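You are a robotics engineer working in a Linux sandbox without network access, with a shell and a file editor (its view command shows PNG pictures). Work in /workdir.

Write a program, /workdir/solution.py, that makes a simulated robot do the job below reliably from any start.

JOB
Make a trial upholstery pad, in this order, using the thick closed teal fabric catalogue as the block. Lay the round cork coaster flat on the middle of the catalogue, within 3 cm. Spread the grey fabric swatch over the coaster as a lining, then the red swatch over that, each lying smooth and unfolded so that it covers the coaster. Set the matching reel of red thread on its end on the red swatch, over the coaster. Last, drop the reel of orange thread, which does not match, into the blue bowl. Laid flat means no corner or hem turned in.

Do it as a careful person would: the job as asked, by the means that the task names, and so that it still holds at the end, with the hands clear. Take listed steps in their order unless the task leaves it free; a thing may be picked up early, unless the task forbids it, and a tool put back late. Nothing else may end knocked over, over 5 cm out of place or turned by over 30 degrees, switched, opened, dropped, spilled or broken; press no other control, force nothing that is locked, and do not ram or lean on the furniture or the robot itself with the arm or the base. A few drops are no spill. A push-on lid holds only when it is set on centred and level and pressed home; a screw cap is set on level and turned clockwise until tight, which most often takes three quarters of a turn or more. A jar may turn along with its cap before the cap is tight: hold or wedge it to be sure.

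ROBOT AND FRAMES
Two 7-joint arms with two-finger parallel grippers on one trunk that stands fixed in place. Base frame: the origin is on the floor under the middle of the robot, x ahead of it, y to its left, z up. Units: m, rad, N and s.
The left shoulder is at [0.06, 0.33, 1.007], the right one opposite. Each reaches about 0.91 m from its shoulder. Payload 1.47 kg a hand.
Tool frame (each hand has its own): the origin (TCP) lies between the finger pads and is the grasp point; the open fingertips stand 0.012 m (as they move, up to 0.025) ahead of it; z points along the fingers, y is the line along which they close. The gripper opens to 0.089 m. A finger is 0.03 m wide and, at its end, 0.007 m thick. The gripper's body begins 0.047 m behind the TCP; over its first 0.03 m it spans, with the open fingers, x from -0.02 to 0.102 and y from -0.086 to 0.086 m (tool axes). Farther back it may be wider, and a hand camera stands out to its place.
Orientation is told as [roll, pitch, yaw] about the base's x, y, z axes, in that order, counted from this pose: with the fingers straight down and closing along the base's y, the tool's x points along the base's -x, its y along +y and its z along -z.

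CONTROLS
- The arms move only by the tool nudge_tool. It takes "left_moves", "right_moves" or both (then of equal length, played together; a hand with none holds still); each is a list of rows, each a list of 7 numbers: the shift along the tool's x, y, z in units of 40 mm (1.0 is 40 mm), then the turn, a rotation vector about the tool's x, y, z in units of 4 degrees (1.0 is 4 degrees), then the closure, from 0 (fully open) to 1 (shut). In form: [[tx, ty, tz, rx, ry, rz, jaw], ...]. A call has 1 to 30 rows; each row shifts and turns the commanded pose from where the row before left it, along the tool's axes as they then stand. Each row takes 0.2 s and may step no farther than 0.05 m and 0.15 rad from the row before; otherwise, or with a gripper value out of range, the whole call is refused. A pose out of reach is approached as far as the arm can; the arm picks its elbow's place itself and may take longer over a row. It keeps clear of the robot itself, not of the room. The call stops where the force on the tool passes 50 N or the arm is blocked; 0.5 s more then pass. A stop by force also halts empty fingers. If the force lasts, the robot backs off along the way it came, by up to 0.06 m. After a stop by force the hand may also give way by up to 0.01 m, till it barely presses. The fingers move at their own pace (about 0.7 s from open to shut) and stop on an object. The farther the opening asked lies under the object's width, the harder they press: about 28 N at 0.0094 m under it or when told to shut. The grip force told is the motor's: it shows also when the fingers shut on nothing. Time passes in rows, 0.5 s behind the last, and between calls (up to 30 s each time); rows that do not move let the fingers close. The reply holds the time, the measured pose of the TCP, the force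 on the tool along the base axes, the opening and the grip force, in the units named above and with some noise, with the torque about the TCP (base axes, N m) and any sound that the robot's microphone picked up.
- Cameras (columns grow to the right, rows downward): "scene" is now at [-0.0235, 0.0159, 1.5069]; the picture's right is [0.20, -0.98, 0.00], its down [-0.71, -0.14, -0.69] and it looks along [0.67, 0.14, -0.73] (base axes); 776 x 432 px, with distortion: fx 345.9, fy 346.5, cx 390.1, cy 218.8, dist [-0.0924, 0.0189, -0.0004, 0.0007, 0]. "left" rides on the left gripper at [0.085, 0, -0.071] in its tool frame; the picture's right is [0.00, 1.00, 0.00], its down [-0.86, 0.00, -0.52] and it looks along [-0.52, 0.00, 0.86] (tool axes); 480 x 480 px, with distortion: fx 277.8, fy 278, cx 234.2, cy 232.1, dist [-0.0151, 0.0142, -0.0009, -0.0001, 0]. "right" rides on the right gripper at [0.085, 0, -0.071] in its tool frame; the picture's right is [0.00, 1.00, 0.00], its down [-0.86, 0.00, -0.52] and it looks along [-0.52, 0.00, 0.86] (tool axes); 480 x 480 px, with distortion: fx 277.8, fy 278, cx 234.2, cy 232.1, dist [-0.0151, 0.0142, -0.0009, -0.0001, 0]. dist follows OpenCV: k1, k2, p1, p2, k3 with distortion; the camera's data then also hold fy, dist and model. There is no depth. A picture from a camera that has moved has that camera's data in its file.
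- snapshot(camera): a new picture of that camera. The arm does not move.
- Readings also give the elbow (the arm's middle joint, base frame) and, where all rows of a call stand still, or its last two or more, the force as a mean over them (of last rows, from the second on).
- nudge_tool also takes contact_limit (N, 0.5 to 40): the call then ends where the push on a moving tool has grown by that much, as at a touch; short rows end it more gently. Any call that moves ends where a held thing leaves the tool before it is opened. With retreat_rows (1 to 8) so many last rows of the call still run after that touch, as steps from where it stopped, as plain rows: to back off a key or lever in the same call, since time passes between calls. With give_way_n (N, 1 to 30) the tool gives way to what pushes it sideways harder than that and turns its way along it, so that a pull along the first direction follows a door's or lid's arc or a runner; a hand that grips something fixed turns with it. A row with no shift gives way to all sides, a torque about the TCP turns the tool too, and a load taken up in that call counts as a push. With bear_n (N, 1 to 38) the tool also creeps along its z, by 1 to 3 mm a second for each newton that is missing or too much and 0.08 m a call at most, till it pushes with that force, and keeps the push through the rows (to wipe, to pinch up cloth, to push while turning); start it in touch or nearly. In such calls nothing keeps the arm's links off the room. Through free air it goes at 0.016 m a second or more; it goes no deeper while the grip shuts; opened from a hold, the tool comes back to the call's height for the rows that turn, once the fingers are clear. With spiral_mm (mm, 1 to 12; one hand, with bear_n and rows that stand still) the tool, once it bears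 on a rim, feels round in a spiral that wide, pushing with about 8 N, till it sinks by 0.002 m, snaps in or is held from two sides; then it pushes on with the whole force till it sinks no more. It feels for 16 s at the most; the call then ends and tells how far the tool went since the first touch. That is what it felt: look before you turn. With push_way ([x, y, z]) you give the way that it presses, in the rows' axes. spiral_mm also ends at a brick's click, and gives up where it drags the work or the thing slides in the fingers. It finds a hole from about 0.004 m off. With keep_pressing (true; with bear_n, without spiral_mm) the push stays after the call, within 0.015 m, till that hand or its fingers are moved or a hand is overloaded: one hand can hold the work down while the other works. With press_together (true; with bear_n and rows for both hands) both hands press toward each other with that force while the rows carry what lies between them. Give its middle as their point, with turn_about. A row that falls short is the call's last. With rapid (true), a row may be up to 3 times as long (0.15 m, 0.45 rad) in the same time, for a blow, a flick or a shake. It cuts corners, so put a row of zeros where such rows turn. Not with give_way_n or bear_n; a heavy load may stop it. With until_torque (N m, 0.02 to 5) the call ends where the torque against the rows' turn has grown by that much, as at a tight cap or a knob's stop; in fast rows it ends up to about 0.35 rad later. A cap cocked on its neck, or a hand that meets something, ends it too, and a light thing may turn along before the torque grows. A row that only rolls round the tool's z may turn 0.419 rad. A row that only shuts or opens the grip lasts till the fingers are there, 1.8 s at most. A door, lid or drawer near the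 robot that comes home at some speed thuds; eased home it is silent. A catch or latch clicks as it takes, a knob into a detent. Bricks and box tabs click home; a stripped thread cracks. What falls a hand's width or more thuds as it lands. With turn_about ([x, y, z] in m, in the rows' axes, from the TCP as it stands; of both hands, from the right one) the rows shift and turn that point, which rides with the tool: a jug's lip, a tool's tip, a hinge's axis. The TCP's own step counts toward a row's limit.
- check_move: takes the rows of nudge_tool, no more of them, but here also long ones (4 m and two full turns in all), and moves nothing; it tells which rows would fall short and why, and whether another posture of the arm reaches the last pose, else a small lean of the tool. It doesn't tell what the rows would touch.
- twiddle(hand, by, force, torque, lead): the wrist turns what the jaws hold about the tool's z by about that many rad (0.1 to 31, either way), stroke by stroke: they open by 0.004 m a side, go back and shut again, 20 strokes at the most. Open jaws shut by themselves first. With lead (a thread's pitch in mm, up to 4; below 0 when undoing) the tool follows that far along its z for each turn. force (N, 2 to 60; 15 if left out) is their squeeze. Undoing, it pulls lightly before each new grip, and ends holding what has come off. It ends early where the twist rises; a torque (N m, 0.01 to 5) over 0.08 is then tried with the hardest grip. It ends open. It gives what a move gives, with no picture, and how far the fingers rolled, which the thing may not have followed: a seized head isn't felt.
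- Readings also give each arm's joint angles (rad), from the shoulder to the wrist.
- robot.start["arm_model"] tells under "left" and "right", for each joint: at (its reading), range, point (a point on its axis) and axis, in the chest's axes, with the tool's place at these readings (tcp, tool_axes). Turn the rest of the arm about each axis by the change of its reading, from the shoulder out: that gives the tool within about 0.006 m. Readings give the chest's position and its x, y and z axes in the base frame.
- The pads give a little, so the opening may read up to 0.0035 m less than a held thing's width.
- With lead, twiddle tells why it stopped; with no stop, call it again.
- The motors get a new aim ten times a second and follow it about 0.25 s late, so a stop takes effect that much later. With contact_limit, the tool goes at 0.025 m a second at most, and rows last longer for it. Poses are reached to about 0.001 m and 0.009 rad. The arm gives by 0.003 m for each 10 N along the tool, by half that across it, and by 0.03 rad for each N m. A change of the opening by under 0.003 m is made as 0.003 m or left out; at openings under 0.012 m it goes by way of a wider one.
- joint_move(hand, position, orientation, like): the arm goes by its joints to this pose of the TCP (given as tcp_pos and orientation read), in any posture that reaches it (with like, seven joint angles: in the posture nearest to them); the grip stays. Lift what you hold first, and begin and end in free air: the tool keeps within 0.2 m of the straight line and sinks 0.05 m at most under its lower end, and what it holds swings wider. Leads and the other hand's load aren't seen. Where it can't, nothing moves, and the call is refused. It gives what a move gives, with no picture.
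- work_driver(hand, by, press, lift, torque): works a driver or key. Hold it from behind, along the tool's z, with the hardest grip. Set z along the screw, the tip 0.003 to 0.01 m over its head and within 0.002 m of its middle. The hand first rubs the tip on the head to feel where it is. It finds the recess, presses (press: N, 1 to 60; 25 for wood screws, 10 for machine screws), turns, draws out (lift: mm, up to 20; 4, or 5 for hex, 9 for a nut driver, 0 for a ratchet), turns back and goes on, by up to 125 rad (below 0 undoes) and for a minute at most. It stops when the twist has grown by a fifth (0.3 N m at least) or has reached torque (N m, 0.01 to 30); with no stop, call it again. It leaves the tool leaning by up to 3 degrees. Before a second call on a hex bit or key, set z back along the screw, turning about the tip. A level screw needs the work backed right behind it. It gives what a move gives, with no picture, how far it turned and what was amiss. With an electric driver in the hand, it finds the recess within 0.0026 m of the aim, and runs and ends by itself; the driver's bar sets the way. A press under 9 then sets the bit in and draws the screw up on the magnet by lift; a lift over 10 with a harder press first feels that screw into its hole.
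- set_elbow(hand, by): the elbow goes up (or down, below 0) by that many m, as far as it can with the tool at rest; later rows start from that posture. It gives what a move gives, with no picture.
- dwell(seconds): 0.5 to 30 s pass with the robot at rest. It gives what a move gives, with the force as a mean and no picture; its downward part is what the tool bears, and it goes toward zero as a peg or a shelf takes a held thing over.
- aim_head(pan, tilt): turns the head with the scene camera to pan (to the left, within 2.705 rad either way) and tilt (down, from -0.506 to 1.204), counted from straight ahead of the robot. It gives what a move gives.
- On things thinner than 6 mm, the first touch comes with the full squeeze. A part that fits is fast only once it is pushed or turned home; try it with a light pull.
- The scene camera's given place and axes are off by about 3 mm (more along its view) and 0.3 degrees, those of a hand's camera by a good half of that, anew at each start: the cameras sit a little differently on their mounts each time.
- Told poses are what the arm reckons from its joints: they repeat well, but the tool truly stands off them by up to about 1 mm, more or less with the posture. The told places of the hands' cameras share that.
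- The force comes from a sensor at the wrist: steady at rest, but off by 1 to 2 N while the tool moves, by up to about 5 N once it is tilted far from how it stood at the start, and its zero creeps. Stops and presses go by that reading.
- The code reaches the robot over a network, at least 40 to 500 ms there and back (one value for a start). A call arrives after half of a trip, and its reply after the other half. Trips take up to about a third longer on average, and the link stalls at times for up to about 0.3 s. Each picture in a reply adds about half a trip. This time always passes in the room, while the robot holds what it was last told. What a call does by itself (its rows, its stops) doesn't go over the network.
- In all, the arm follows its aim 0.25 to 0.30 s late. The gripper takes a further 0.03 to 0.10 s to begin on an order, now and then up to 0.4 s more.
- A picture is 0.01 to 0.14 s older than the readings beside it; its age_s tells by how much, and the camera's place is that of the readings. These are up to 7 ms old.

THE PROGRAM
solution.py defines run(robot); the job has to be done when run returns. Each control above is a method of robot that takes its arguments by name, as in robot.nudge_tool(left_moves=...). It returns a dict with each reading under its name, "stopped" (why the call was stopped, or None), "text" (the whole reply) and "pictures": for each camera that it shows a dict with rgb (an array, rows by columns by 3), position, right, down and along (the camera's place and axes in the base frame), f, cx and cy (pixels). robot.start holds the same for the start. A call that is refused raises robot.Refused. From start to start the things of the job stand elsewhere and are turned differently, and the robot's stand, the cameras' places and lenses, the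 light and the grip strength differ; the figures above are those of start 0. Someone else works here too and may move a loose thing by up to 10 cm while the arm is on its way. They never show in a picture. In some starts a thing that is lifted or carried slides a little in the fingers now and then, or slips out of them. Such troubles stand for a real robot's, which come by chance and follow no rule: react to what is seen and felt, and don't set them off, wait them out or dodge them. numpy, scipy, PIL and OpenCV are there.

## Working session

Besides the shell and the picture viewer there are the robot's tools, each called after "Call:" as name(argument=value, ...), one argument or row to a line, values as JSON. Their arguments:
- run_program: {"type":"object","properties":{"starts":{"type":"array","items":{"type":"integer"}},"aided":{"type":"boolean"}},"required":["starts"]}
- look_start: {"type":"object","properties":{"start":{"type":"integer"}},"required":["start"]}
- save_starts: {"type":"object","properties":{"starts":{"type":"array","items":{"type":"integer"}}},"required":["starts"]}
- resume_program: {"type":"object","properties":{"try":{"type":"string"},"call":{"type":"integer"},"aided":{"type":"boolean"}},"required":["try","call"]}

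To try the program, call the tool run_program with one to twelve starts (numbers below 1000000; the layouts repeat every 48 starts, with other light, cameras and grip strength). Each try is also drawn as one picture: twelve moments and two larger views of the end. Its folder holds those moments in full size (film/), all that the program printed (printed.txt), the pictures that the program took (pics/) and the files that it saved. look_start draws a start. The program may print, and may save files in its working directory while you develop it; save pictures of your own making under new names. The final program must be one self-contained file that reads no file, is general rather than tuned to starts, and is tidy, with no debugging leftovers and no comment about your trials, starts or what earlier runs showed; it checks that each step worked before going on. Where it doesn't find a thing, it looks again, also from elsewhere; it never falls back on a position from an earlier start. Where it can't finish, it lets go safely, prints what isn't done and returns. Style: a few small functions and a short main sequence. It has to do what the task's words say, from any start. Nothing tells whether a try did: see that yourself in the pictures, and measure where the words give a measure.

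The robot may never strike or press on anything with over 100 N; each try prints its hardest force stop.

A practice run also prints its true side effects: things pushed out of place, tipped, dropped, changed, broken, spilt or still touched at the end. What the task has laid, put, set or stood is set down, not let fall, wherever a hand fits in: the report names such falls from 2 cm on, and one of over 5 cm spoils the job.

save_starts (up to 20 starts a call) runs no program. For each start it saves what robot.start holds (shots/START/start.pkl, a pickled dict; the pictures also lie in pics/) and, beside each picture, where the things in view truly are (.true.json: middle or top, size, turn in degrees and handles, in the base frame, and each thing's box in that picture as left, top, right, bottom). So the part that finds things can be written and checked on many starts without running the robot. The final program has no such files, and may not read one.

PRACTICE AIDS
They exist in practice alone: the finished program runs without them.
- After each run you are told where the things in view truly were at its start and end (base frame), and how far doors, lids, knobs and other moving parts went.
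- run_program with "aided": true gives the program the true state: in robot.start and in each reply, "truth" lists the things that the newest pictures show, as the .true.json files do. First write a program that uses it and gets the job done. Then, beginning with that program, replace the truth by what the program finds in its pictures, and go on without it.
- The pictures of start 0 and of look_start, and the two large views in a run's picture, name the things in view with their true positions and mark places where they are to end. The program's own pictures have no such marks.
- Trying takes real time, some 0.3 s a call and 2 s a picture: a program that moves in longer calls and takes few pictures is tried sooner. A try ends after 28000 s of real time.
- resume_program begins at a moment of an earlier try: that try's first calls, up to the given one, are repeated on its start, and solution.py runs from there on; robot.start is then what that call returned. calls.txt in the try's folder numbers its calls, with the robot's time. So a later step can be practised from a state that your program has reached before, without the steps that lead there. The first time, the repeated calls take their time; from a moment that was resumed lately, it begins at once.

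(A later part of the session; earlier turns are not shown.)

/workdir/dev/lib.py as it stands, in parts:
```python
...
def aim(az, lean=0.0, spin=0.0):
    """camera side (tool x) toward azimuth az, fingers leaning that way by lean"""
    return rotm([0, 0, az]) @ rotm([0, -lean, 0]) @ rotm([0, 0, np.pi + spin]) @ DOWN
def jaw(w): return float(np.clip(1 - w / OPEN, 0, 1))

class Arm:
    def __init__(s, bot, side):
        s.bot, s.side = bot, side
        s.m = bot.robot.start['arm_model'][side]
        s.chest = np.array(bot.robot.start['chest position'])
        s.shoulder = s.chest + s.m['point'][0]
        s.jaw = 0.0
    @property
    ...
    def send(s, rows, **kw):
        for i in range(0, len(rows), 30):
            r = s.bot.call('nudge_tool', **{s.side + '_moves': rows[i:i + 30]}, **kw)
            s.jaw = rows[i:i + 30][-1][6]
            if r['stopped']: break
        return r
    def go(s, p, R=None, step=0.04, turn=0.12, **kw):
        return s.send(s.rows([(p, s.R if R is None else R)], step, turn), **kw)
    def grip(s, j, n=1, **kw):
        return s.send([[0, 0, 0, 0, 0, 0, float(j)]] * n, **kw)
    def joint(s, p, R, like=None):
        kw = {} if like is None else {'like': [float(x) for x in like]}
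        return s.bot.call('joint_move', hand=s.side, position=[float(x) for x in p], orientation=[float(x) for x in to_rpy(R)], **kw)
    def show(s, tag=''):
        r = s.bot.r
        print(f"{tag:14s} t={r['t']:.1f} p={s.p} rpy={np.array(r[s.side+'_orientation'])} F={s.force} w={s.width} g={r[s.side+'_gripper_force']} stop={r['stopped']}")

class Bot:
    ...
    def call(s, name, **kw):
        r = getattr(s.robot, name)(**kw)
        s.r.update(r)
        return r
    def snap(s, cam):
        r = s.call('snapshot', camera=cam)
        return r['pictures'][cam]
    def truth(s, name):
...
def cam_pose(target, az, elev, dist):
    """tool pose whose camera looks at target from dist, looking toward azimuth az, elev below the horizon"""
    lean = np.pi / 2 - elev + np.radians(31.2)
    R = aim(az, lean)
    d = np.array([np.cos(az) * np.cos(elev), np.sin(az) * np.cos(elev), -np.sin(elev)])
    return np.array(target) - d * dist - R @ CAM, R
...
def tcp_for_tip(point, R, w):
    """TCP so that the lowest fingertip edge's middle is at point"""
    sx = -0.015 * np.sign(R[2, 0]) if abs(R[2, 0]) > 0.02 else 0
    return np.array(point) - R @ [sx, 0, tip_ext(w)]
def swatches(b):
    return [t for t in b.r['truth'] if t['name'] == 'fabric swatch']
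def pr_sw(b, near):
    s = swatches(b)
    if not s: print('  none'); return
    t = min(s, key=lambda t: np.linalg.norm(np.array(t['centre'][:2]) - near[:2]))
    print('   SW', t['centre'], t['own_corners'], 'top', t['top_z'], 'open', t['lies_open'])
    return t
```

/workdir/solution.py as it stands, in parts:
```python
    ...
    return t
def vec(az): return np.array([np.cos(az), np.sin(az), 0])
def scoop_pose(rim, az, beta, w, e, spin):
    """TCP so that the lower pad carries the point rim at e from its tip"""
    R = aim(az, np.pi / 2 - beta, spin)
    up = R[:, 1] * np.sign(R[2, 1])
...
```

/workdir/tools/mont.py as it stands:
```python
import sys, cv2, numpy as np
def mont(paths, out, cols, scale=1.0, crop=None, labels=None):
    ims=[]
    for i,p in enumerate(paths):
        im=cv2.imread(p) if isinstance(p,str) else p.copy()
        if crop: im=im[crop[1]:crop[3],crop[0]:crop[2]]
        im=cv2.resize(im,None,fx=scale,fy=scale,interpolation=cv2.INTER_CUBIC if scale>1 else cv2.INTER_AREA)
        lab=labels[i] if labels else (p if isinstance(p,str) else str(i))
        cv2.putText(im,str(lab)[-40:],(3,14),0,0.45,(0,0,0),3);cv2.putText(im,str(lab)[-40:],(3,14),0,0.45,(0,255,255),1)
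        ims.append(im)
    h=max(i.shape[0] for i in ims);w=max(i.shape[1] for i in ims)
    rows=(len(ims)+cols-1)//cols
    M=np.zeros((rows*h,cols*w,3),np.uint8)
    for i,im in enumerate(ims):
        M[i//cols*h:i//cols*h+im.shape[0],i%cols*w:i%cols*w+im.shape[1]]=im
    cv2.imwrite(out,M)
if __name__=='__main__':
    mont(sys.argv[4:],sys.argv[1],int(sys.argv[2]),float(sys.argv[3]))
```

```bash
cd /workdir; cut -c1-900 runs/009_start0/printed.txt | head -9 | cut -c1-600;  python3 tools/mont.py view/m.jpg 5 0.65 $(ls runs/009_start0/pics/*_left.png | tail -n +2) $(ls runs/009_start0/pics/*_right.png | tail -n +2)
```

```text
az 126.11934084947974
over           t=5.6 p=[0.6769 0.334  0.8484] rpy=[ 0.004 -0.005  2.197] F=[0.  0.  0.2] w=0.07 g=0.1 stop=None
[ 0.7    0.916 -1.035  1.477  0.808  1.222 -1.391]
down           t=7.0 p=[0.6773 0.3337 0.7715] rpy=[-0.003  0.     2.203] F=[ 0.1  0.2 -0.1] w=0.07 g=0.0 stop=None
pushed         t=12.2 p=[0.5896 0.4529 0.7689] rpy=[-0.003  0.     2.203] F=[0.  0.8 1.7] w=0.07 g=0.6 stop=None
[{'name': 'coaster', 'centre': [0.56, 0.494, 0.753], 'size': [0.1, 0.1, 0.006], 'yaw': 34.0, 'tilt': 0, 'foot_top_z': [0.75, 0.756]}]
cam            t=21.4 p=[ 0.4969 -0.0545  0.9672] rpy=[2.918 1.548 1.171] F=[-4.2 -0.1  0.8] w=0.0888 g=0.1 stop=None
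tool x [-0.9848 -0.1736 -0.    ]
{'stopped': None, 'text': 'every row is in reach', 'every row is in reach': '', 'truth': [{'name': 'coaster', 'centre': [0.56, 0.494, 0.753], 'size': [0.1, 0.1, 0.006], 'yaw': 34.0, 'tilt': 0, 'foot_top_z': [0.75, 0.756]}, {'name': 'fabric catalogue', 'centre': [0.589, 0.103, 0.764], 'size': [0.22, 0.173, 0.028], 'yaw': -160.0, 'tilt': 0, 'foot_top_z': [0.75, 0.778]}, {'name': 'fabric swatch', 'centre': [0.796, 0.089, 0.751], 'corners': [[0.862, 0.026, 0.751], [0.858, 0.155, 0.751], [0.729, 0.153, 0.751], [0.733, 0.024, 0.751]], 'top_z': 0.752, 'own_corners': [[0.729, 0.153, 0.751], [0.733, 0.
```

View /workdir/view/m.jpg

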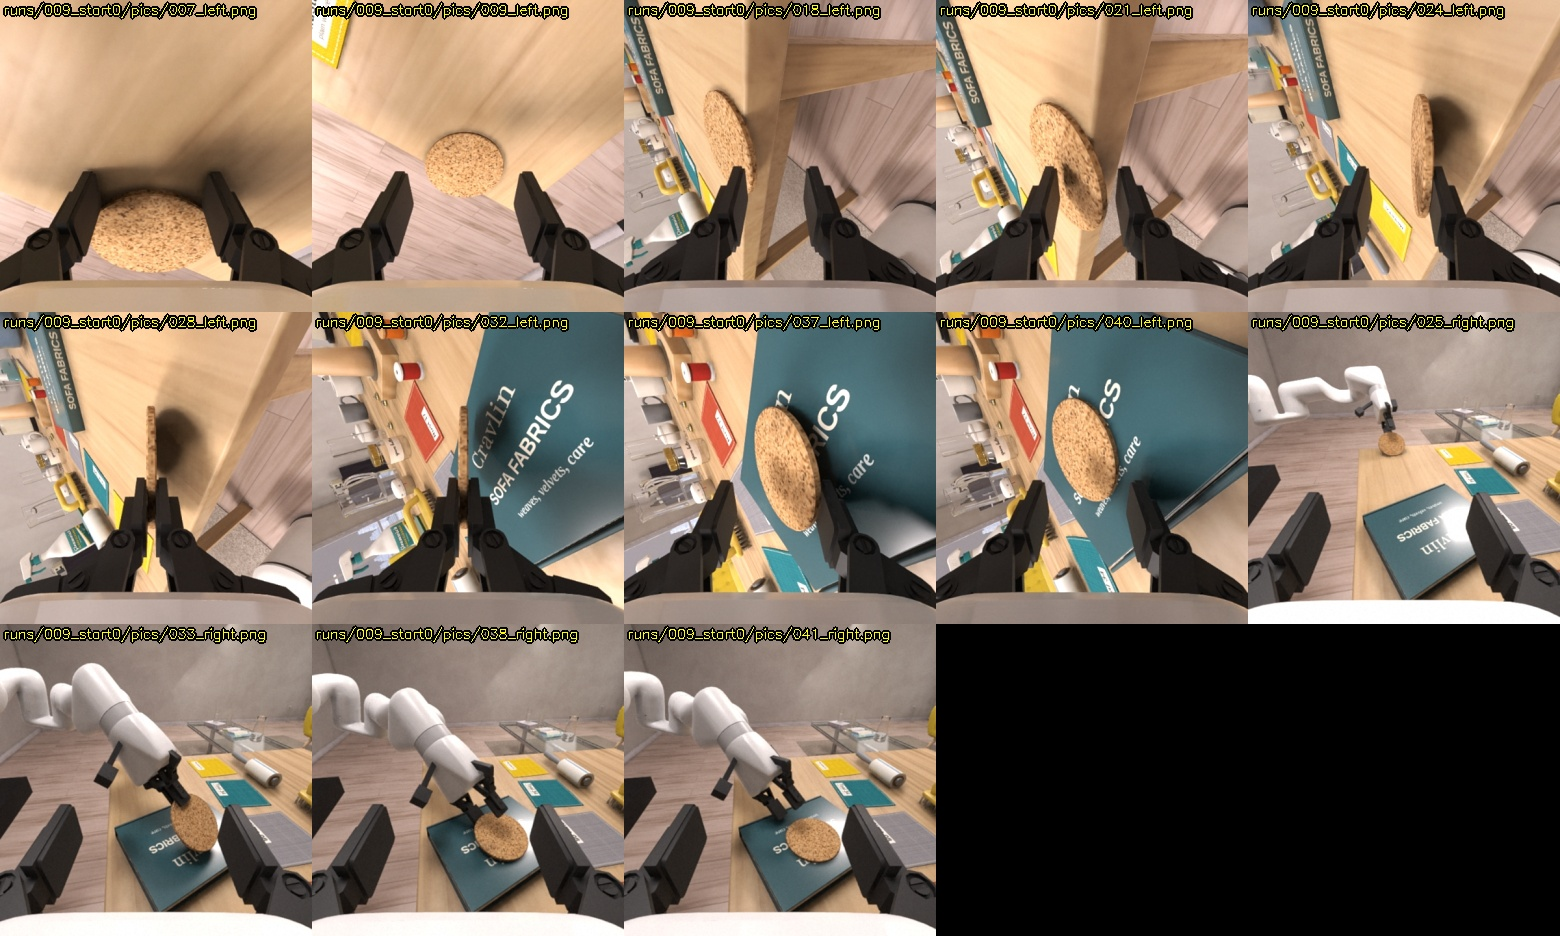

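```bash
cd /workdir; python3 - <<'E'
s=open('dev/lib.py').read()
s=s.replace("""        s.m = bot.robot.start['arm_model'][side]
        s.chest = np.array(bot.robot.start['chest position'])
        s.shoulder = s.chest + s.m['point'][0]
        s.jaw = 0.0""","""        s.shoulder = np.array([0.06, 0.33 if side == 'left' else -0.33, 1.007])
        s.jaw = jaw(bot.r[side + '_width'])""")
s+='''
def vec(az): return np.array([np.cos(az), np.sin(az), 0])
def fl(v): return [float(x) for x in v]
'''
open('dev/lib.py','w').write(s)
E
cat > dev/e6.py <<'E'
def cloth(b, A, c, g, lean, w, az=0.0, other=None):
    R = aim(az, np.radians(lean)); down = fl(R.T @ [0, 0, -1])
    A.grip(jaw(w))
    A.go(tcp_for_tip(c + [0, 0, 0.10], R, w), R); A.show('above'); print(A.q)
    A.go(tcp_for_tip(c + [0, 0, 0.008], R, w), R)
    A.go(tcp_for_tip(c + [0, 0, -0.01], R, w), R, step=0.002, contact_limit=2); A.show('touch')
    A.send([[0, 0, 0, 0, 0, 0, jaw(w)]] * 3 + [[0, 0, 0, 0, 0, 0, 1.0]] * 4, bear_n=4, push_way=down); A.show('pinch')
    A.go(A.p + [0, 0, 0.11], R, step=0.02); A.show('lift')
    b.snap(A.side); pr_sw(b, A.p)
    A.go(tcp_for_tip(g + [0, 0, 0.08], R, 0), R, step=0.02); A.show('over')
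    A.go(tcp_for_tip(g + [0, 0, 0.008], R, 0), R, step=0.008); A.show('down')
    A.go(tcp_for_tip(g + [0, 0, -0.005], R, 0), R, step=0.002, contact_limit=1.5); A.show('touch')
    b.snap(A.side); pr_sw(b, A.p)
    for ww in [0.03, 0.05, 0.07]:
        A.send([[0, 0, 0, 0, 0, 0, A.jaw + (jaw(ww) - A.jaw) * (i + 1) / 4] for i in range(4)], bear_n=1.5, push_way=down); A.show('spread')
        b.snap(A.side); pr_sw(b, A.p)
    A.go(A.p + [0, 0, 0.1], R, step=0.02); A.show('lift')
    A.grip(0)
    b.snap(A.side); pr_sw(b, A.p)
def run(robot):
    b = Bot(robot); L = b.left; Rr = b.right
    Rr.go([0.35, -0.3, 1.0], aim(0.3, 0.4))
    L.go([0.55, 0.2, 0.95], aim(np.radians(-50), 0.5, -0.8))
    L.go([0.6, 0.15, 0.95], aim(0, 0.4))
    g = np.array([0.594, 0.092, 0.784])
    cloth(b, L, np.array([0.796, 0.089, 0.751]), g, 35, 0.025)
    L.go([0.45, 0.4, 1.0], aim(0, 0.4))
    cloth(b, Rr, np.array([0.796, -0.071, 0.751]), g + [0, 0, 0.001], 35, 0.025)
E
cat dev/lib.py dev/e6.py > solution.py
```

```text
(no output)
```

Call:
resume_program(
  try="runs/009_start0",
  call=34,
  aided=true,
)

```text
start 0: the program ran to its end; ended at 126 s after 44 calls; force stops 0; side effects: none; picture: runs/010_start0/film.png
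truly, at the start (base frame, m): coaster middle [0.641, 0.383, 0.753], turned 28.0 degrees; fabric catalogue middle [0.589, 0.103, 0.764], turned -160.0 degrees; fabric swatch middle [0.796, 0.089, 0.751], its own corners [[0.729, 0.153, 0.751], [0.733, 0.024, 0.751], [0.862, 0.026, 0.751], [0.858, 0.155, 0.751]], 100% lying open; coaster top [0.641, 0.383, 0.756], turned 28.0 degrees; fabric swatch middle [0.796, -0.071, 0.751], its own corners [[0.734, -0.002, 0.752], [0.728, -0.132, 0.751], [0.857, -0.139, 0.751], [0.863, -0.009, 0.751]], 100% lying open; thread spool middle [0.696, -0.119, 0.771], turned 113.0 degrees; thread spool middle [0.68, -0.194, 0.771], turned -163.0 degrees; slop bowl middle [0.54, -0.319, 0.793], turned -142.0 degrees; fabric catalogue cover middle [0.591, 0.1, 0.776], turned to -0.0 degrees (shut 0.0, open 178.0)
truly, at the end (base frame, m): coaster middle [0.594, 0.092, 0.781], turned 68.0 degrees; fabric catalogue middle [0.589, 0.103, 0.764], turned -160.0 degrees; fabric swatch middle [0.589, 0.109, 0.784], its own corners [[0.521, 0.168, 0.779], [0.531, 0.041, 0.779], [0.658, 0.051, 0.779], [0.642, 0.178, 0.779]], 98% lying open; coaster top [0.594, 0.092, 0.784], turned 68.0 degrees; fabric swatch middle [0.593, 0.089, 0.801], its own corners [[0.524, 0.131, 0.788], [0.533, 0.054, 0.782], [0.659, 0.074, 0.783], [0.651, 0.132, 0.785]], 65% lying open; thread spool middle [0.696, -0.119, 0.771], turned 113.0 degrees; thread spool middle [0.68, -0.194, 0.771], turned -163.0 degrees; slop bowl middle [0.54, -0.319, 0.793], turned -142.0 degrees; fabric catalogue cover middle [0.591, 0.1, 0.776], turned to -0.0 degrees (shut 0.0, open 178.0); sewing drawer middle [0.67, 0.047, 0.637], slid to 0.0 (shut 0.0, open 0.32); fabric swatch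 middle [0.796, 0.249, 0.751], its own corners [[0.736, 0.32, 0.751], [0.726, 0.191, 0.751], [0.855, 0.179, 0.751], [0.865, 0.308, 0.752]], 100% lying open; scrubbing brush middle [0.94, 0.103, 0.792], turned -94.0 degrees; lid middle [0.94, -0.1, 0.839], turned -90.0 degrees; sticky lint roll middle [0.912, 0.3, 0.776], turned to -0.0 degrees (shut 0.0, open 360.0); fabric swatch middle [0.796, 0.409, 0.751], its own corners [[0.728, 0.472, 0.751], [0.734, 0.343, 0.751], [0.863, 0.347, 0.751], [0.857, 0.476, 0.751]], 100% lying open; spare sofa leg middle [0.8, -0.26, 0.879], turned -86.0 degrees
truly, parts that move: fabric catalogue cover turns from 0 (shut) to 178 (open) degrees: -0 at the start, -0 to -0 on the way, -0 at the end; sticky lint roll turns from 0 (shut) to 360 (open) degrees: -0 at the start, -0 to -0 on the way, -0 at the end; sewing drawer slides from 0 (shut) to 320 (open) mm: 0 at the start, 0 to 0 on the way, 0 at the end; dial turns from 0 (shut) to 355 (open) degrees: 0 at the start, 0 to 0 on the way, 0 at the end
42 -0.0718  0.8815] rpy=[ 0.003  0.611 -3.14 ] F=[-1.3  0.   0. ] w=0.0249 g=0.0 stop=None
[ 0.051  0.906  0.497  1.243 -0.991  0.648  0.955]
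touch          t=103.4 p=[ 0.7942 -0.07    0.7806] rpy=[ 0.003  0.611 -3.14 ] F=[-1.6  0.   0.6] w=0.0249 g=0.1 stop=stopped in row 6 (right hand): the force on the tool changed by as much as was asked; the commanded pose now lies on the row's line, as far along as the tool got
pinch          t=106.2 p=[ 0.7943 -0.0703  0.7803] rpy=[-0.004  0.618  3.14 ] F=[-0.8  0.   3.6] w=0.0017 g=27.7 stop=None
lift           t=108.8 p=[ 0.7946 -0.0698  0.8861] rpy=[ 0.002  0.602 -3.142] F=[-1.1 -0.1  0. ] w=0.0017 g=28.3 stop=None
   SW [0.797, -0.07, 0.83] [[0.735, -0.035, 0.805], [0.745, -0.11, 0.801], [0.855, -0.106, 0.806], [0.851, -0.03, 0.804]] top 0.863 open 0.4
over           t=112.2 p=[0.5916 0.0908 0.8941] rpy=[-0.003  0.615  3.136] F=[-1.1 -0.2  0.3] w=0.0017 g=27.7 stop=None
down           t=114.8 p=[0.5924 0.0925 0.8207] rpy=[-0.003  0.613 -3.136] F=[-1.4 -0.3  0.1] w=0.0017 g=27.7 stop=None
touch          t=116.5 p=[0.5924 0.092  0.8151] rpy=[ 0.     0.611 -3.14 ] F=[-1.3  0.1  1.4] w=0.0017 g=28.2 stop=stopped in row 6 (right hand): the force on the tool changed by as much as was asked; the commanded pose now lies on the row's line, as far along as the tool got
   SW [0.595, 0.09, 0.796] [[0.525, 0.117, 0.785], [0.56, 0.035, 0.788], [0.658, 0.059, 0.783], [0.651, 0.129, 0.788]] top 0.82 open 0.57
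spread         t=118.8 p=[0.5925 0.0915 0.8153] rpy=[-0.002  0.613 -3.14 ] F=[-1.5  0.1  1. ] w=0.0297 g=0.0 stop=None
   SW [0.596, 0.086, 0.797] [[0.525, 0.116, 0.789], [0.55, 0.031, 0.785], [0.662, 0.062, 0.784], [0.653, 0.124, 0.787]] top 0.82 open 0.61
spread         t=120.6 p=[0.5927 0.0914 0.815 ] rpy=[ 0.     0.604 -3.14 ] F=[-1.4 -0.4  0.8] w=0.0501 g=0.0 stop=None
   SW [0.596, 0.087, 0.798] [[0.526, 0.119, 0.791], [0.543, 0.037, 0.785], [0.663, 0.066, 0.786], [0.653, 0.124, 0.788]] top 0.823 open 0.6
spread         t=122.4 p=[0.5922 0.0921 0.8135] rpy=[ 0.     0.604 -3.14 ] F=[-1.1 -0.2  0.5] w=0.0697 g=0.3 stop=None
   SW [0.592, 0.097, 0.799] [[0.523, 0.129, 0.788], [0.535, 0.054, 0.789], [0.659, 0.073, 0.787], [0.651, 0.131, 0.787]] top 0.824 open 0.58
lift           t=124.1 p=[0.5921 0.0919 0.9133] rpy=[ 0.     0.611 -3.138] F=[-1.1  0.   0.1] w=0.0697 g=0.1 stop=None
   SW [0.593, 0.089, 0.801] [[0.524, 0.131, 0.788], [0.533, 0.054, 0.782], [0.659, 0.074, 0.783], [0.651, 0.132, 0.785]] top 0.821 open 0.65
```

```bash
cd /workdir; grep SW runs/010_start0/printed.txt | head -6;  python3 tools/mont.py view/m.jpg 6 0.6 $(ls runs/010_start0/pics/*_left.png | tail -n 6) $(ls runs/010_start0/pics/*_right.png | tail -n 6)
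```

```text
   SW [0.796, 0.09, 0.834] [[0.728, 0.123, 0.816], [0.748, 0.056, 0.799], [0.857, 0.048, 0.814], [0.845, 0.133, 0.806]] top 0.865 open 0.42
   SW [0.596, 0.092, 0.793] [[0.547, 0.139, 0.781], [0.534, 0.046, 0.779], [0.662, 0.04, 0.779], [0.643, 0.141, 0.783]] top 0.81 open 0.69
   SW [0.597, 0.09, 0.793] [[0.54, 0.144, 0.795], [0.538, 0.036, 0.779], [0.666, 0.037, 0.779], [0.639, 0.154, 0.784]] top 0.816 open 0.76
   SW [0.596, 0.096, 0.792] [[0.54, 0.15, 0.795], [0.537, 0.04, 0.779], [0.665, 0.043, 0.779], [0.637, 0.16, 0.78]] top 0.815 open 0.78
   SW [0.593, 0.106, 0.791] [[0.541, 0.165, 0.795], [0.534, 0.048, 0.779], [0.661, 0.051, 0.779], [0.635, 0.173, 0.779]] top 0.812 open 0.81
   SW [0.591, 0.103, 0.787] [[0.523, 0.158, 0.795], [0.536, 0.035, 0.779], [0.663, 0.049, 0.779], [0.638, 0.174, 0.779]] top 0.803 open 0.92
```

View /workdir/view/m.jpg

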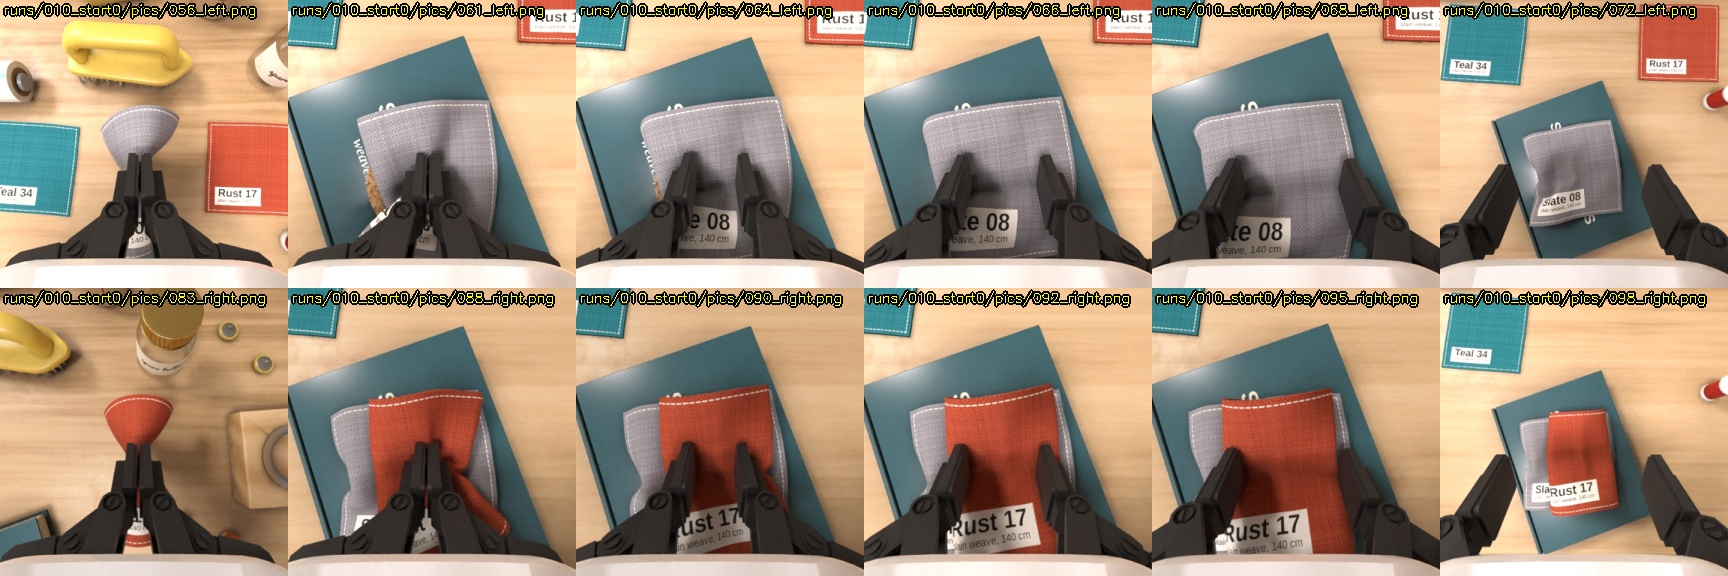

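```bash
cd /workdir; cat > dev/e7.py <<'E'
def cloth(b, A, O, c, g, lean, w, off, az=0.0):
    R = aim(az, np.radians(lean)); down = fl(R.T @ [0, 0, -1])
    side = vec(az + np.pi / 2) * np.sign(off); off = abs(off)
    c = c + side * off
    A.grip(jaw(w))
    A.go(tcp_for_tip(c + [0, 0, 0.10], R, w), R)
    A.go(tcp_for_tip(c + [0, 0, 0.008], R, w), R)
    A.go(tcp_for_tip(c + [0, 0, -0.01], R, w), R, step=0.002, contact_limit=2)
    A.send([[0, 0, 0, 0, 0, 0, jaw(w)]] * 3 + [[0, 0, 0, 0, 0, 0, 1.0]] * 4, bear_n=4, push_way=down); A.show('pinch')
    b.snap(A.side); pr_sw(b, A.p)
    A.go(A.p + [0, 0, 0.15] - side * 0.05, R, step=0.02); A.show('lift')
    b.snap(A.side); pr_sw(b, A.p)
    Lf = 0.065 + off
    path = [(-0.065 + 0.0, Lf + 0.015), (-0.065 + 0.02, Lf - 0.01), (-0.065 + Lf * 0.5, Lf * 0.7), (-0.065 + Lf * 0.75, Lf * 0.45), (-0.065 + Lf * 0.9, Lf * 0.22), (off - 0.008, 0.006)]
    for i, (s, h) in enumerate(path):
        A.go(tcp_for_tip(g + side * s + [0, 0, h], R, 0), R, step=0.01 if i else 0.02)
        if i in (0, 2, 4, 5): b.snap(O.side); pr_sw(b, A.p)
    b.snap(A.side)
    A.send([[0, 0, 0, 0, 0, 0, jaw(x)] for x in (0.013, 0.02, 0.03, 0.04)])
    b.snap(O.side); pr_sw(b, A.p)
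    A.go(A.p + [0, 0, 0.1] - side * off, R, step=0.02)
    A.grip(0)
    b.snap(A.side); pr_sw(b, A.p)
def run(robot):
    b = Bot(robot); L = b.left; Rr = b.right
    g = np.array([0.594, 0.092, 0.784])
    Rr.go([0.35, -0.3, 1.0], aim(0.3, 0.4))
    L.go([0.55, 0.2, 0.95], aim(np.radians(-50), 0.5, -0.8))
    L.go([0.6, 0.2, 0.95], aim(0, 0.4))
    Rr.go(*cam_pose(g + [0, 0, 0.03], np.radians(42), np.radians(32), 0.33))
    cloth(b, L, Rr, np.array([0.796, 0.089, 0.751]), g, 35, 0.025, 0.04)
    Rr.go([0.5, -0.25, 1.0], aim(0.3, 0.4))
    L.go(*cam_pose(g + [0, 0, 0.03], np.radians(-52), np.radians(32), 0.33))
    cloth(b, Rr, L, np.array([0.796, -0.071, 0.751]), g + [0, 0, 0.001], 35, 0.025, -0.04)
E
cat dev/lib.py dev/e7.py > solution.py
```

```text
(no output)
```

Call:
resume_program(
  try="runs/009_start0",
  call=34,
  aided=true,
)

```text
start 0: the program ran to its end; ended at 129 s after 56 calls; force stops 0; side effects: none; picture: runs/011_start0/film.png
truly, at the start (base frame, m): coaster middle [0.641, 0.383, 0.753], turned 28.0 degrees; fabric catalogue middle [0.589, 0.103, 0.764], turned -160.0 degrees; fabric swatch middle [0.796, 0.089, 0.751], its own corners [[0.729, 0.153, 0.751], [0.733, 0.024, 0.751], [0.862, 0.026, 0.751], [0.858, 0.155, 0.751]], 100% lying open; coaster top [0.641, 0.383, 0.756], turned 28.0 degrees; fabric swatch middle [0.796, -0.071, 0.751], its own corners [[0.734, -0.002, 0.752], [0.728, -0.132, 0.751], [0.857, -0.139, 0.751], [0.863, -0.009, 0.751]], 100% lying open; thread spool middle [0.696, -0.119, 0.771], turned 113.0 degrees; thread spool middle [0.68, -0.194, 0.771], turned -163.0 degrees; slop bowl middle [0.54, -0.319, 0.793], turned -142.0 degrees; fabric catalogue cover middle [0.591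, 0.1, 0.776], turned to -0.0 degrees (shut 0.0, open 178.0)
truly, at the end (base frame, m): fabric catalogue middle [0.589, 0.103, 0.764], turned -160.0 degrees; fabric swatch middle [0.593, 0.087, 0.784], its own corners [[0.532, 0.154, 0.779], [0.527, 0.025, 0.779], [0.656, 0.022, 0.777], [0.653, 0.151, 0.779]], 99% lying open; coaster top [0.594, 0.092, 0.784], turned 68.0 degrees; fabric swatch middle [0.796, -0.071, 0.751], its own corners [[0.734, -0.002, 0.752], [0.728, -0.132, 0.751], [0.857, -0.139, 0.751], [0.863, -0.009, 0.751]], 100% lying open; thread spool middle [0.696, -0.119, 0.771], turned 113.0 degrees; thread spool middle [0.68, -0.194, 0.771], turned -163.0 degrees; slop bowl middle [0.54, -0.319, 0.793], turned -142.0 degrees; fabric catalogue cover middle [0.591, 0.1, 0.776], turned to -0.0 degrees (shut 0.0, open 178.0); sewing drawer middle [0.67, 0.047, 0.637], slid to 0.0 (shut 0.0, open 0.32); spare sofa leg middle [0.8, -0.26, 0.879], turned -86.0 degrees; lid middle [0.94, -0.1, 0.839], turned -90.0 degrees; spare corner block middle [0.8, -0.26, 0.769], turned -86.0 degrees; button jar middle [0.94, -0.1, 0.796], turned -90.0 degrees; scrubbing brush middle [0.94, 0.103, 0.792], turned -94.0 degrees; fabric swatch middle [0.796, 0.249, 0.751], its own corners [[0.736, 0.32, 0.751], [0.726, 0.191, 0.751], [0.855, 0.179, 0.751], [0.865, 0.308, 0.752]], 100% lying open; upholstery button middle [0.93, -0.25, 0.758], turned -90.0 degrees
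truly, parts that move: fabric catalogue cover turns from 0 (shut) to 178 (open) degrees: -0 at the start, -0 to -0 on the way, -0 at the end; sewing drawer slides from 0 (shut) to 320 (open) mm: 0 at the start, 0 to 0 on the way, 0 at the end; sticky lint roll turns from 0 (shut) to 360 (open) degrees: -0 at the start, -0 to -0 on the way, -0 at the end; dial turns from 0 (shut) to 355 (open) degrees: 0 at the start, 0 to 0 on the way, 0 at the end
768 open 0.96
lift           t=80.7 p=[0.793  0.0791 0.9279] rpy=[-0.002  0.607 -3.14 ] F=[ 0.2  0.1 -0.4] w=0.0017 g=27.1 stop=None
   SW [0.79, 0.075, 0.863] [[0.742, 0.116, 0.911], [0.723, 0.065, 0.81], [0.85, 0.059, 0.798], [0.828, 0.13, 0.893]] top 0.912 open 0.41
   SW [0.589, 0.025, 0.867] [[0.542, 0.066, 0.914], [0.523, 0.012, 0.815], [0.646, 0.015, 0.799], [0.624, 0.082, 0.901]] top 0.915 open 0.42
   SW [0.59, 0.063, 0.825] [[0.542, 0.118, 0.865], [0.525, 0.031, 0.779], [0.652, 0.026, 0.771], [0.623, 0.129, 0.841]] top 0.869 open 0.65
   SW [0.591, 0.09, 0.793] [[0.539, 0.155, 0.809], [0.525, 0.032, 0.779], [0.654, 0.027, 0.779], [0.638, 0.155, 0.779]] top 0.818 open 0.89
   SW [0.592, 0.09, 0.787] [[0.538, 0.156, 0.799], [0.526, 0.03, 0.779], [0.655, 0.027, 0.778], [0.646, 0.156, 0.779]] top 0.805 open 0.94
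   SW [0.593, 0.087, 0.784] [[0.532, 0.154, 0.779], [0.527, 0.025, 0.779], [0.656, 0.022, 0.777], [0.653, 0.151, 0.779]] top 0.792 open 0.99
   SW [0.593, 0.087, 0.784] [[0.532, 0.154, 0.779], [0.527, 0.025, 0.779], [0.656, 0.022, 0.777], [0.653, 0.151, 0.779]] top 0.792 open 0.99
pinch          t=115.9 p=[ 0.7465 -0.1315  0.8451] rpy=[ 0.     0.6   -3.091] F=[-1.2 -0.2  0.1] w=0.0 g=22.7 stop=None
   SW [0.796, -0.071, 0.751] [[0.734, -0.002, 0.752], [0.728, -0.132, 0.751], [0.857, -0.139, 0.751], [0.863, -0.009, 0.751]] top 0.752 open 1.0
lift           t=116.9 p=[ 0.7451 -0.128   0.8596] rpy=[ 0.     0.602 -3.091] F=[-1.5  0.1  0.3] w=0.0 g=22.6 stop=None
   SW [0.796, -0.071, 0.751] [[0.734, -0.002, 0.752], [0.728, -0.132, 0.751], [0.857, -0.139, 0.751], [0.863, -0.009, 0.751]] top 0.752 open 1.0
   SW [0.796, -0.071, 0.751] [[0.734, -0.002, 0.752], [0.728, -0.132, 0.751], [0.857, -0.139, 0.751], [0.863, -0.009, 0.751]] top 0.752 open 1.0
   SW [0.796, -0.071, 0.751] [[0.734, -0.002, 0.752], [0.728, -0.132, 0.751], [0.857, -0.139, 0.751], [0.863, -0.009, 0.751]] top 0.752 open 1.0
   SW [0.796, -0.071, 0.751] [[0.734, -0.002, 0.752], [0.728, -0.132, 0.751], [0.857, -0.139, 0.751], [0.863, -0.009, 0.751]] top 0.752 open 1.0
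   SW [0.593, 0.087, 0.784] [[0.532, 0.154, 0.779], [0.527, 0.025, 0.779], [0.656, 0.022, 0.777], [0.653, 0.151, 0.779]] top 0.792 open 0.99
   SW [0.593, 0.087, 0.784] [[0.532, 0.154, 0.779], [0.527, 0.025, 0.779], [0.656, 0.022, 0.777], [0.653, 0.151, 0.779]] top 0.792 open 0.99
   SW [0.593, 0.087, 0.784] [[0.532, 0.154, 0.779], [0.527, 0.025, 0.779], [0.656, 0.022, 0.777], [0.653, 0.151, 0.779]] top 0.792 open 0.99
```

```bash
cd /workdir; python3 tools/mont.py view/m.jpg 5 0.75 $(ls runs/011_start0/pics/*.png | awk -F/ '{split($4,a,"_"); if (a[1]>43) print}' | head -10); tail -n 28 runs/011_start0/calls.txt | head -12
```

```text
63 99.2 s nudge_tool
64 102.0 s nudge_tool
65 103.5 s nudge_tool
66 106.0 s nudge_tool
67 106.8 s nudge_tool
68 109.3 s nudge_tool
69 111.7 s nudge_tool
70 113.7 s nudge_tool
71 115.9 s nudge_tool
72 116.0 s snapshot
73 116.9 s nudge_tool
74 117.0 s snapshot
```

View /workdir/view/m.jpg

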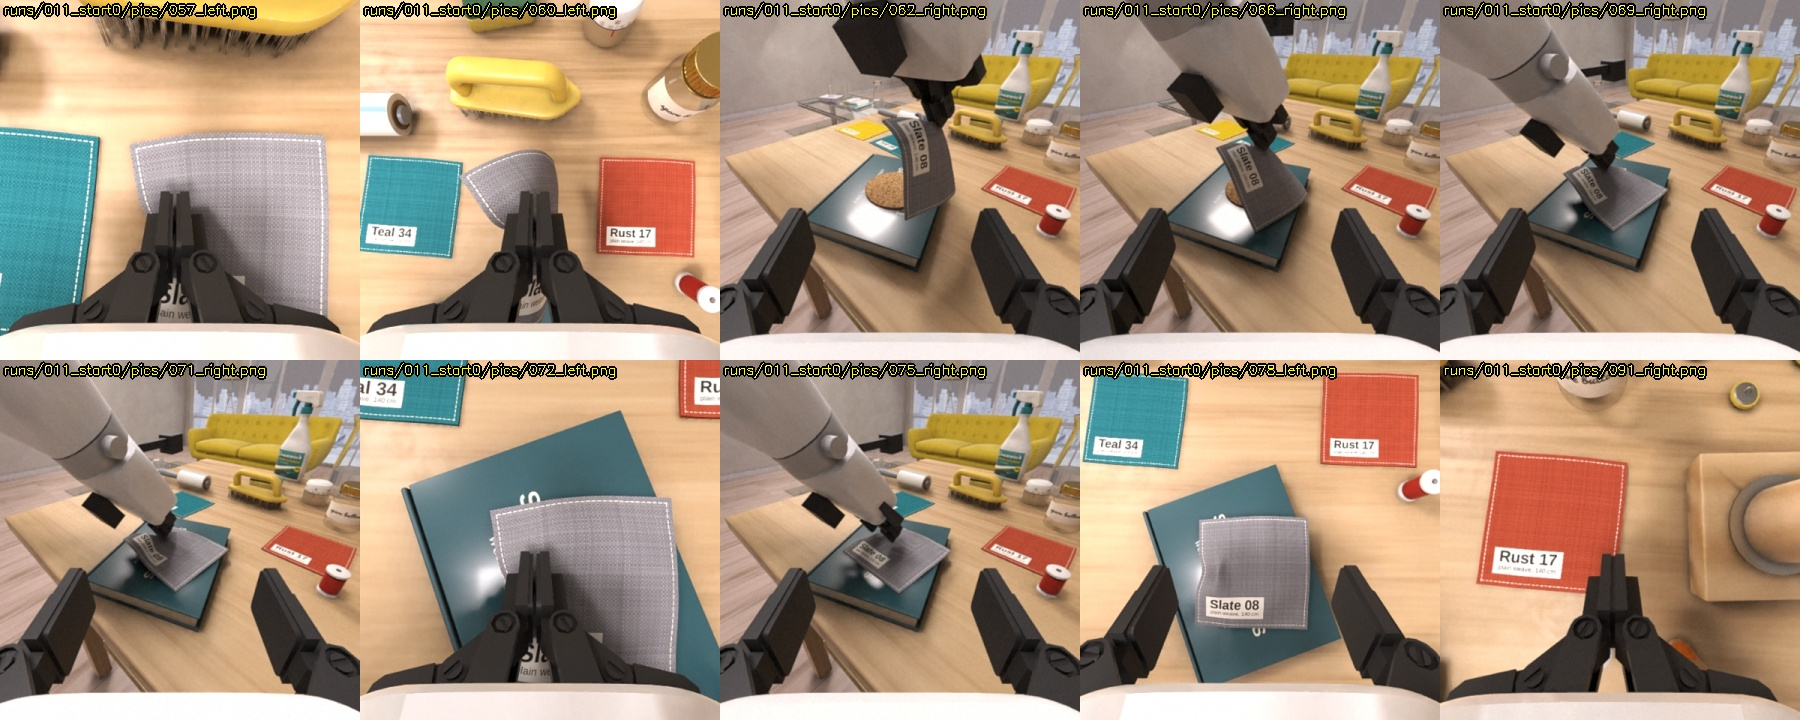

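```bash
cd /workdir; python3 - <<'E'
s=open('dev/lib.py').read()
s=s.replace("""        s.r.update(r)
        return r""","""        s.r.update(r)
        extra = [l for l in r['text'].split('\\n') if not l.startswith(('t:', 'left_', 'right_', 'chest', 'head pan', 'taken', 'left joints', 'right joints')) and 'changed by as much' not in l]
        if extra: print('   NOTE', name, extra)
        return r""")
open('dev/lib.py','w').write(s)
s=open('dev/e7.py').read()
s=s[:s.index('def run')].replace("b.snap(O.side)","b.snap(A.side)")
s+='''
def run(robot):
    b = Bot(robot); L = b.left; Rr = b.right
    g = np.array([0.594, 0.092, 0.784])
    Rr.go([0.5, -0.25, 1.0], aim(0.3, 0.4))
    L.go([0.5, 0.45, 1.0], aim(0, 0.4))
    cloth(b, Rr, L, np.array([0.796, -0.071, 0.751]), g + [0, 0, 0.001], 35, 0.025, -0.04)
    b.call('dwell', seconds=10); b.snap('right'); print(swatches(b))
    R = aim(0, np.radians(35)); down = fl(R.T @ [0, 0, -1])
    Rr.grip(1.0)
    p = g + [0, -0.04, 0]
    Rr.go(tcp_for_tip(p + [0, 0, 0.015], R, 0), R)
    Rr.go(tcp_for_tip(p - [0, 0, 0.015], R, 0), R, step=0.003, contact_limit=4); Rr.show('pat')
    Rr.go(Rr.p + [0, 0.04, 0.1], R); Rr.grip(0); b.snap('right'); print(swatches(b))
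'''
open('dev/e8.py','w').write(s)
E
cat dev/lib.py dev/e8.py > solution.py
```

```text
(no output)
```

Call:
resume_program(
  try="runs/011_start0",
  call=64,
  aided=true,
)

```text
start 0: the program ran to its end; ended at 157 s after 37 calls; force stops 0; side effects: none; picture: runs/012_start0/film.png
truly, at the start (base frame, m): coaster middle [0.641, 0.383, 0.753], turned 28.0 degrees; fabric catalogue middle [0.589, 0.103, 0.764], turned -160.0 degrees; fabric swatch middle [0.796, 0.089, 0.751], its own corners [[0.729, 0.153, 0.751], [0.733, 0.024, 0.751], [0.862, 0.026, 0.751], [0.858, 0.155, 0.751]], 100% lying open; coaster top [0.641, 0.383, 0.756], turned 28.0 degrees; fabric swatch middle [0.796, -0.071, 0.751], its own corners [[0.734, -0.002, 0.752], [0.728, -0.132, 0.751], [0.857, -0.139, 0.751], [0.863, -0.009, 0.751]], 100% lying open; thread spool middle [0.696, -0.119, 0.771], turned 113.0 degrees; thread spool middle [0.68, -0.194, 0.771], turned -163.0 degrees; slop bowl middle [0.54, -0.319, 0.793], turned -142.0 degrees; fabric catalogue cover middle [0.591, 0.1, 0.776], turned to -0.0 degrees (shut 0.0, open 178.0)
truly, at the end (base frame, m): coaster middle [0.594, 0.092, 0.781], turned 68.0 degrees; fabric catalogue middle [0.589, 0.103, 0.764], turned -160.0 degrees; fabric swatch middle [0.592, 0.087, 0.784], its own corners [[0.532, 0.154, 0.779], [0.527, 0.025, 0.779], [0.656, 0.022, 0.777], [0.653, 0.151, 0.779]], 99% lying open; coaster top [0.594, 0.092, 0.784], turned 68.0 degrees; fabric swatch middle [0.796, -0.071, 0.751], its own corners [[0.734, -0.002, 0.752], [0.728, -0.132, 0.751], [0.857, -0.139, 0.751], [0.863, -0.009, 0.751]], 100% lying open; thread spool middle [0.696, -0.119, 0.771], turned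 113.0 degrees; thread spool middle [0.68, -0.194, 0.771], turned -163.0 degrees; slop bowl middle [0.54, -0.319, 0.793], turned -142.0 degrees; fabric catalogue cover middle [0.591, 0.1, 0.776], turned to -0.0 degrees (shut 0.0, open 178.0); sewing drawer middle [0.67, 0.047, 0.637], slid to 0.0 (shut 0.0, open 0.32); fabric swatch middle [0.796, 0.249, 0.751], its own corners [[0.736, 0.32, 0.751], [0.726, 0.191, 0.751], [0.855, 0.179, 0.751], [0.865, 0.308, 0.752]], 100% lying open; scrubbing brush middle [0.94, 0.103, 0.792], turned -94.0 degrees; spare corner block middle [0.8, -0.26, 0.769], turned -86.0 degrees; spare sofa leg middle [0.8, -0.26, 0.879], turned -86.0 degrees; button jar middle [0.94, -0.1, 0.796], turned -90.0 degrees; lid middle [0.94, -0.1, 0.839], turned -90.0 degrees
truly, parts that move: fabric catalogue cover turns from 0 (shut) to 178 (open) degrees: -0 at the start, -0 to -0 on the way, -0 at the end; sewing drawer slides from 0 (shut) to 320 (open) mm: 0 at the start, 0 to 0 on the way, 0 at the end; sticky lint roll turns from 0 (shut) to 360 (open) degrees: -0 at the start, -0 to -0 on the way, -0 at the end; dial turns from 0 (shut) to 355 (open) degrees: 0 at the start, 0 to 0 on the way, 0 at the end
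ort by 0.016 m and 0.0 rad)']
   SW [0.796, -0.071, 0.751] [[0.734, -0.002, 0.752], [0.728, -0.132, 0.751], [0.857, -0.139, 0.751], [0.863, -0.009, 0.751]] top 0.752 open 1.0
[{'name': 'fabric swatch', 'centre': [0.593, 0.087, 0.784], 'corners': [[0.656, 0.022, 0.777], [0.653, 0.151, 0.779], [0.532, 0.154, 0.779], [0.527, 0.025, 0.779]], 'top_z': 0.792, 'own_corners': [[0.532, 0.154, 0.779], [0.527, 0.025, 0.779], [0.656, 0.022, 0.777], [0.653, 0.151, 0.779]], 'lies_open': 0.99}, {'name': 'fabric swatch', 'centre': [0.796, -0.071, 0.751], 'corners': [[0.863, -0.009, 0.751], [0.734, -0.002, 0.752], [0.728, -0.132, 0.751], [0.857, -0.139, 0.751]], 'top_z': 0.752, 'own_corners': [[0.734, -0.002, 0.752], [0.728, -0.132, 0.751], [0.857, -0.139, 0.751], [0.863, -0.009, 0.751]], 'lies_open': 1.0}, {'name': 'fabric swatch', 'centre': [0.796, 0.249, 0.751], 'corners': [[0.865, 0.308, 0.752], [0.736, 0.32, 0.751], [0.726, 0.191, 0.751], [0.855, 0.179, 0.751]], 'top_z': 0.752, 'own_corners': [[0.736, 0.32, 0.751], [0.726, 0.191, 0.751], [0.855, 0.179, 0.751], [0.865, 0.308, 0.752]], 'lies_open': 1.0}]
   NOTE nudge_tool ['right hand out of reach, approached as far as the arm can: row 1 (row 1: joint 7 at its end (1 is at the shoulder); short by 0.019 m and 0.017 rad)']
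pat            t=154.7 p=[0.6    0.0419 0.814 ] rpy=[-0.008  0.623 -3.056] F=[-1.3 -0.2  0.3] w=0.0 g=19.8 stop=None
   NOTE nudge_tool ['right hand out of reach, approached as far as the arm can: row 1 (row 1: joint 7 at its end (1 is at the shoulder); short by 0.034 m and 0.035 rad)']
[{'name': 'fabric swatch', 'centre': [0.592, 0.087, 0.784], 'corners': [[0.653, 0.151, 0.779], [0.532, 0.154, 0.779], [0.527, 0.025, 0.779], [0.656, 0.022, 0.777]], 'top_z': 0.792, 'own_corners': [[0.532, 0.154, 0.779], [0.527, 0.025, 0.779], [0.656, 0.022, 0.777], [0.653, 0.151, 0.779]], 'lies_open': 0.99}, {'name': 'fabric swatch', 'centre': [0.796, -0.071, 0.751], 'corners': [[0.863, -0.009, 0.751], [0.734, -0.002, 0.752], [0.728, -0.132, 0.751], [0.857, -0.139, 0.751]], 'top_z': 0.752, 'own_corners': [[0.734, -0.002, 0.752], [0.728, -0.132, 0.751], [0.857, -0.139, 0.751], [0.863, -0.009, 0.751]], 'lies_open': 1.0}, {'name': 'fabric swatch', 'centre': [0.796, 0.249, 0.751], 'corners': [[0.865, 0.308, 0.752], [0.736, 0.32, 0.751], [0.726, 0.191, 0.751], [0.855, 0.179, 0.751]], 'top_z': 0.752, 'own_corners': [[0.736, 0.32, 0.751], [0.726, 0.191, 0.751], [0.855, 0.179, 0.751], [0.865, 0.308, 0.752]], 'lies_open': 1.0}]
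```

```bash
cd /workdir; grep -v "^\[{" runs/012_start0/printed.txt | cut -c1-260 | head -8; grep -n "" runs/009_start0/printed.txt | grep cam | cut -c1-200
```

```text
   NOTE nudge_tool ['right hand out of reach, approached as far as the arm can: row 8 (row 8: joint 7 at its end (1 is at the shoulder); short by 0.035 m and 0.035 rad)']
   NOTE nudge_tool ['right hand out of reach, approached as far as the arm can: row 1 (row 1: joint 7 at its end (1 is at the shoulder); short by 0.023 m and 0.017 rad)']
   NOTE nudge_tool ['right hand out of reach, approached as far as the arm can: row 9 (row 9: joint 7 at its end (1 is at the shoulder); short by 0.003 m and 0.0 rad)']
   NOTE nudge_tool ['right hand out of reach, approached as far as the arm can: row 8 (row 8: joint 7 at its end (1 is at the shoulder); short by 0.003 m and 0.0 rad)']
   NOTE nudge_tool ['right hand out of reach, approached as far as the arm can: row 7 (row 7: joint 7 at its end (1 is at the shoulder); short by 0.003 m and 0.0 rad)']
pinch          t=119.5 p=[ 0.7463 -0.1325  0.8482] rpy=[ 0.     0.601 -3.093] F=[-1.1  0.1  0. ] w=0.0 g=23.0 stop=None
   SW [0.796, -0.071, 0.751] [[0.734, -0.002, 0.752], [0.728, -0.132, 0.751], [0.857, -0.139, 0.751], [0.863, -0.009, 0.751]] top 0.752 open 1.0
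   NOTE nudge_tool ['right hand out of reach, approached as far as the arm can: row 1 (row 1: joint 7 at its end (1 is at the shoulder); short by 0.005 m and 0.0 rad)']
7:cam            t=21.4 p=[ 0.4969 -0.0545  0.9672] rpy=[2.918 1.548 1.171] F=[-4.2 -0.1  0.8] w=0.0888 g=0.1 stop=None
```

```bash
cd /workdir; python3 - <<'E'
s=open('dev/e8.py').read()
s=s.replace("""    Rr.go([0.5, -0.25, 1.0], aim(0.3, 0.4))
""","""    Rr.joint([0.5, -0.25, 1.0], aim(0.2, 0.4), [0.2, 0, 0, 2.0, 0, 1.0, 0]); Rr.show('ready'); print(Rr.q)
""").replace("print(swatches(b))","pr_sw(b, np.array([0.59,0.09]), 2)").replace("pr_sw(b, A.p)","pr_sw(b, A.p, 2)")
open('dev/e8.py','w').write(s)
s=open('dev/lib.py').read()
s+='''
def pr_sw(b, near, n=1):
    for t in sorted(swatches(b), key=lambda t: np.linalg.norm(np.array(t['centre'][:2]) - near[:2]))[:n]:
        if np.linalg.norm(np.array(t['centre'][:2]) - near[:2]) < 0.1:
            print('   SW', t['centre'], t['own_corners'], 'top', t['top_z'], 'open', t['lies_open'])
'''
open('dev/lib.py','w').write(s)
E
cat dev/lib.py dev/e8.py > solution.py
```

```text
(no output)
```

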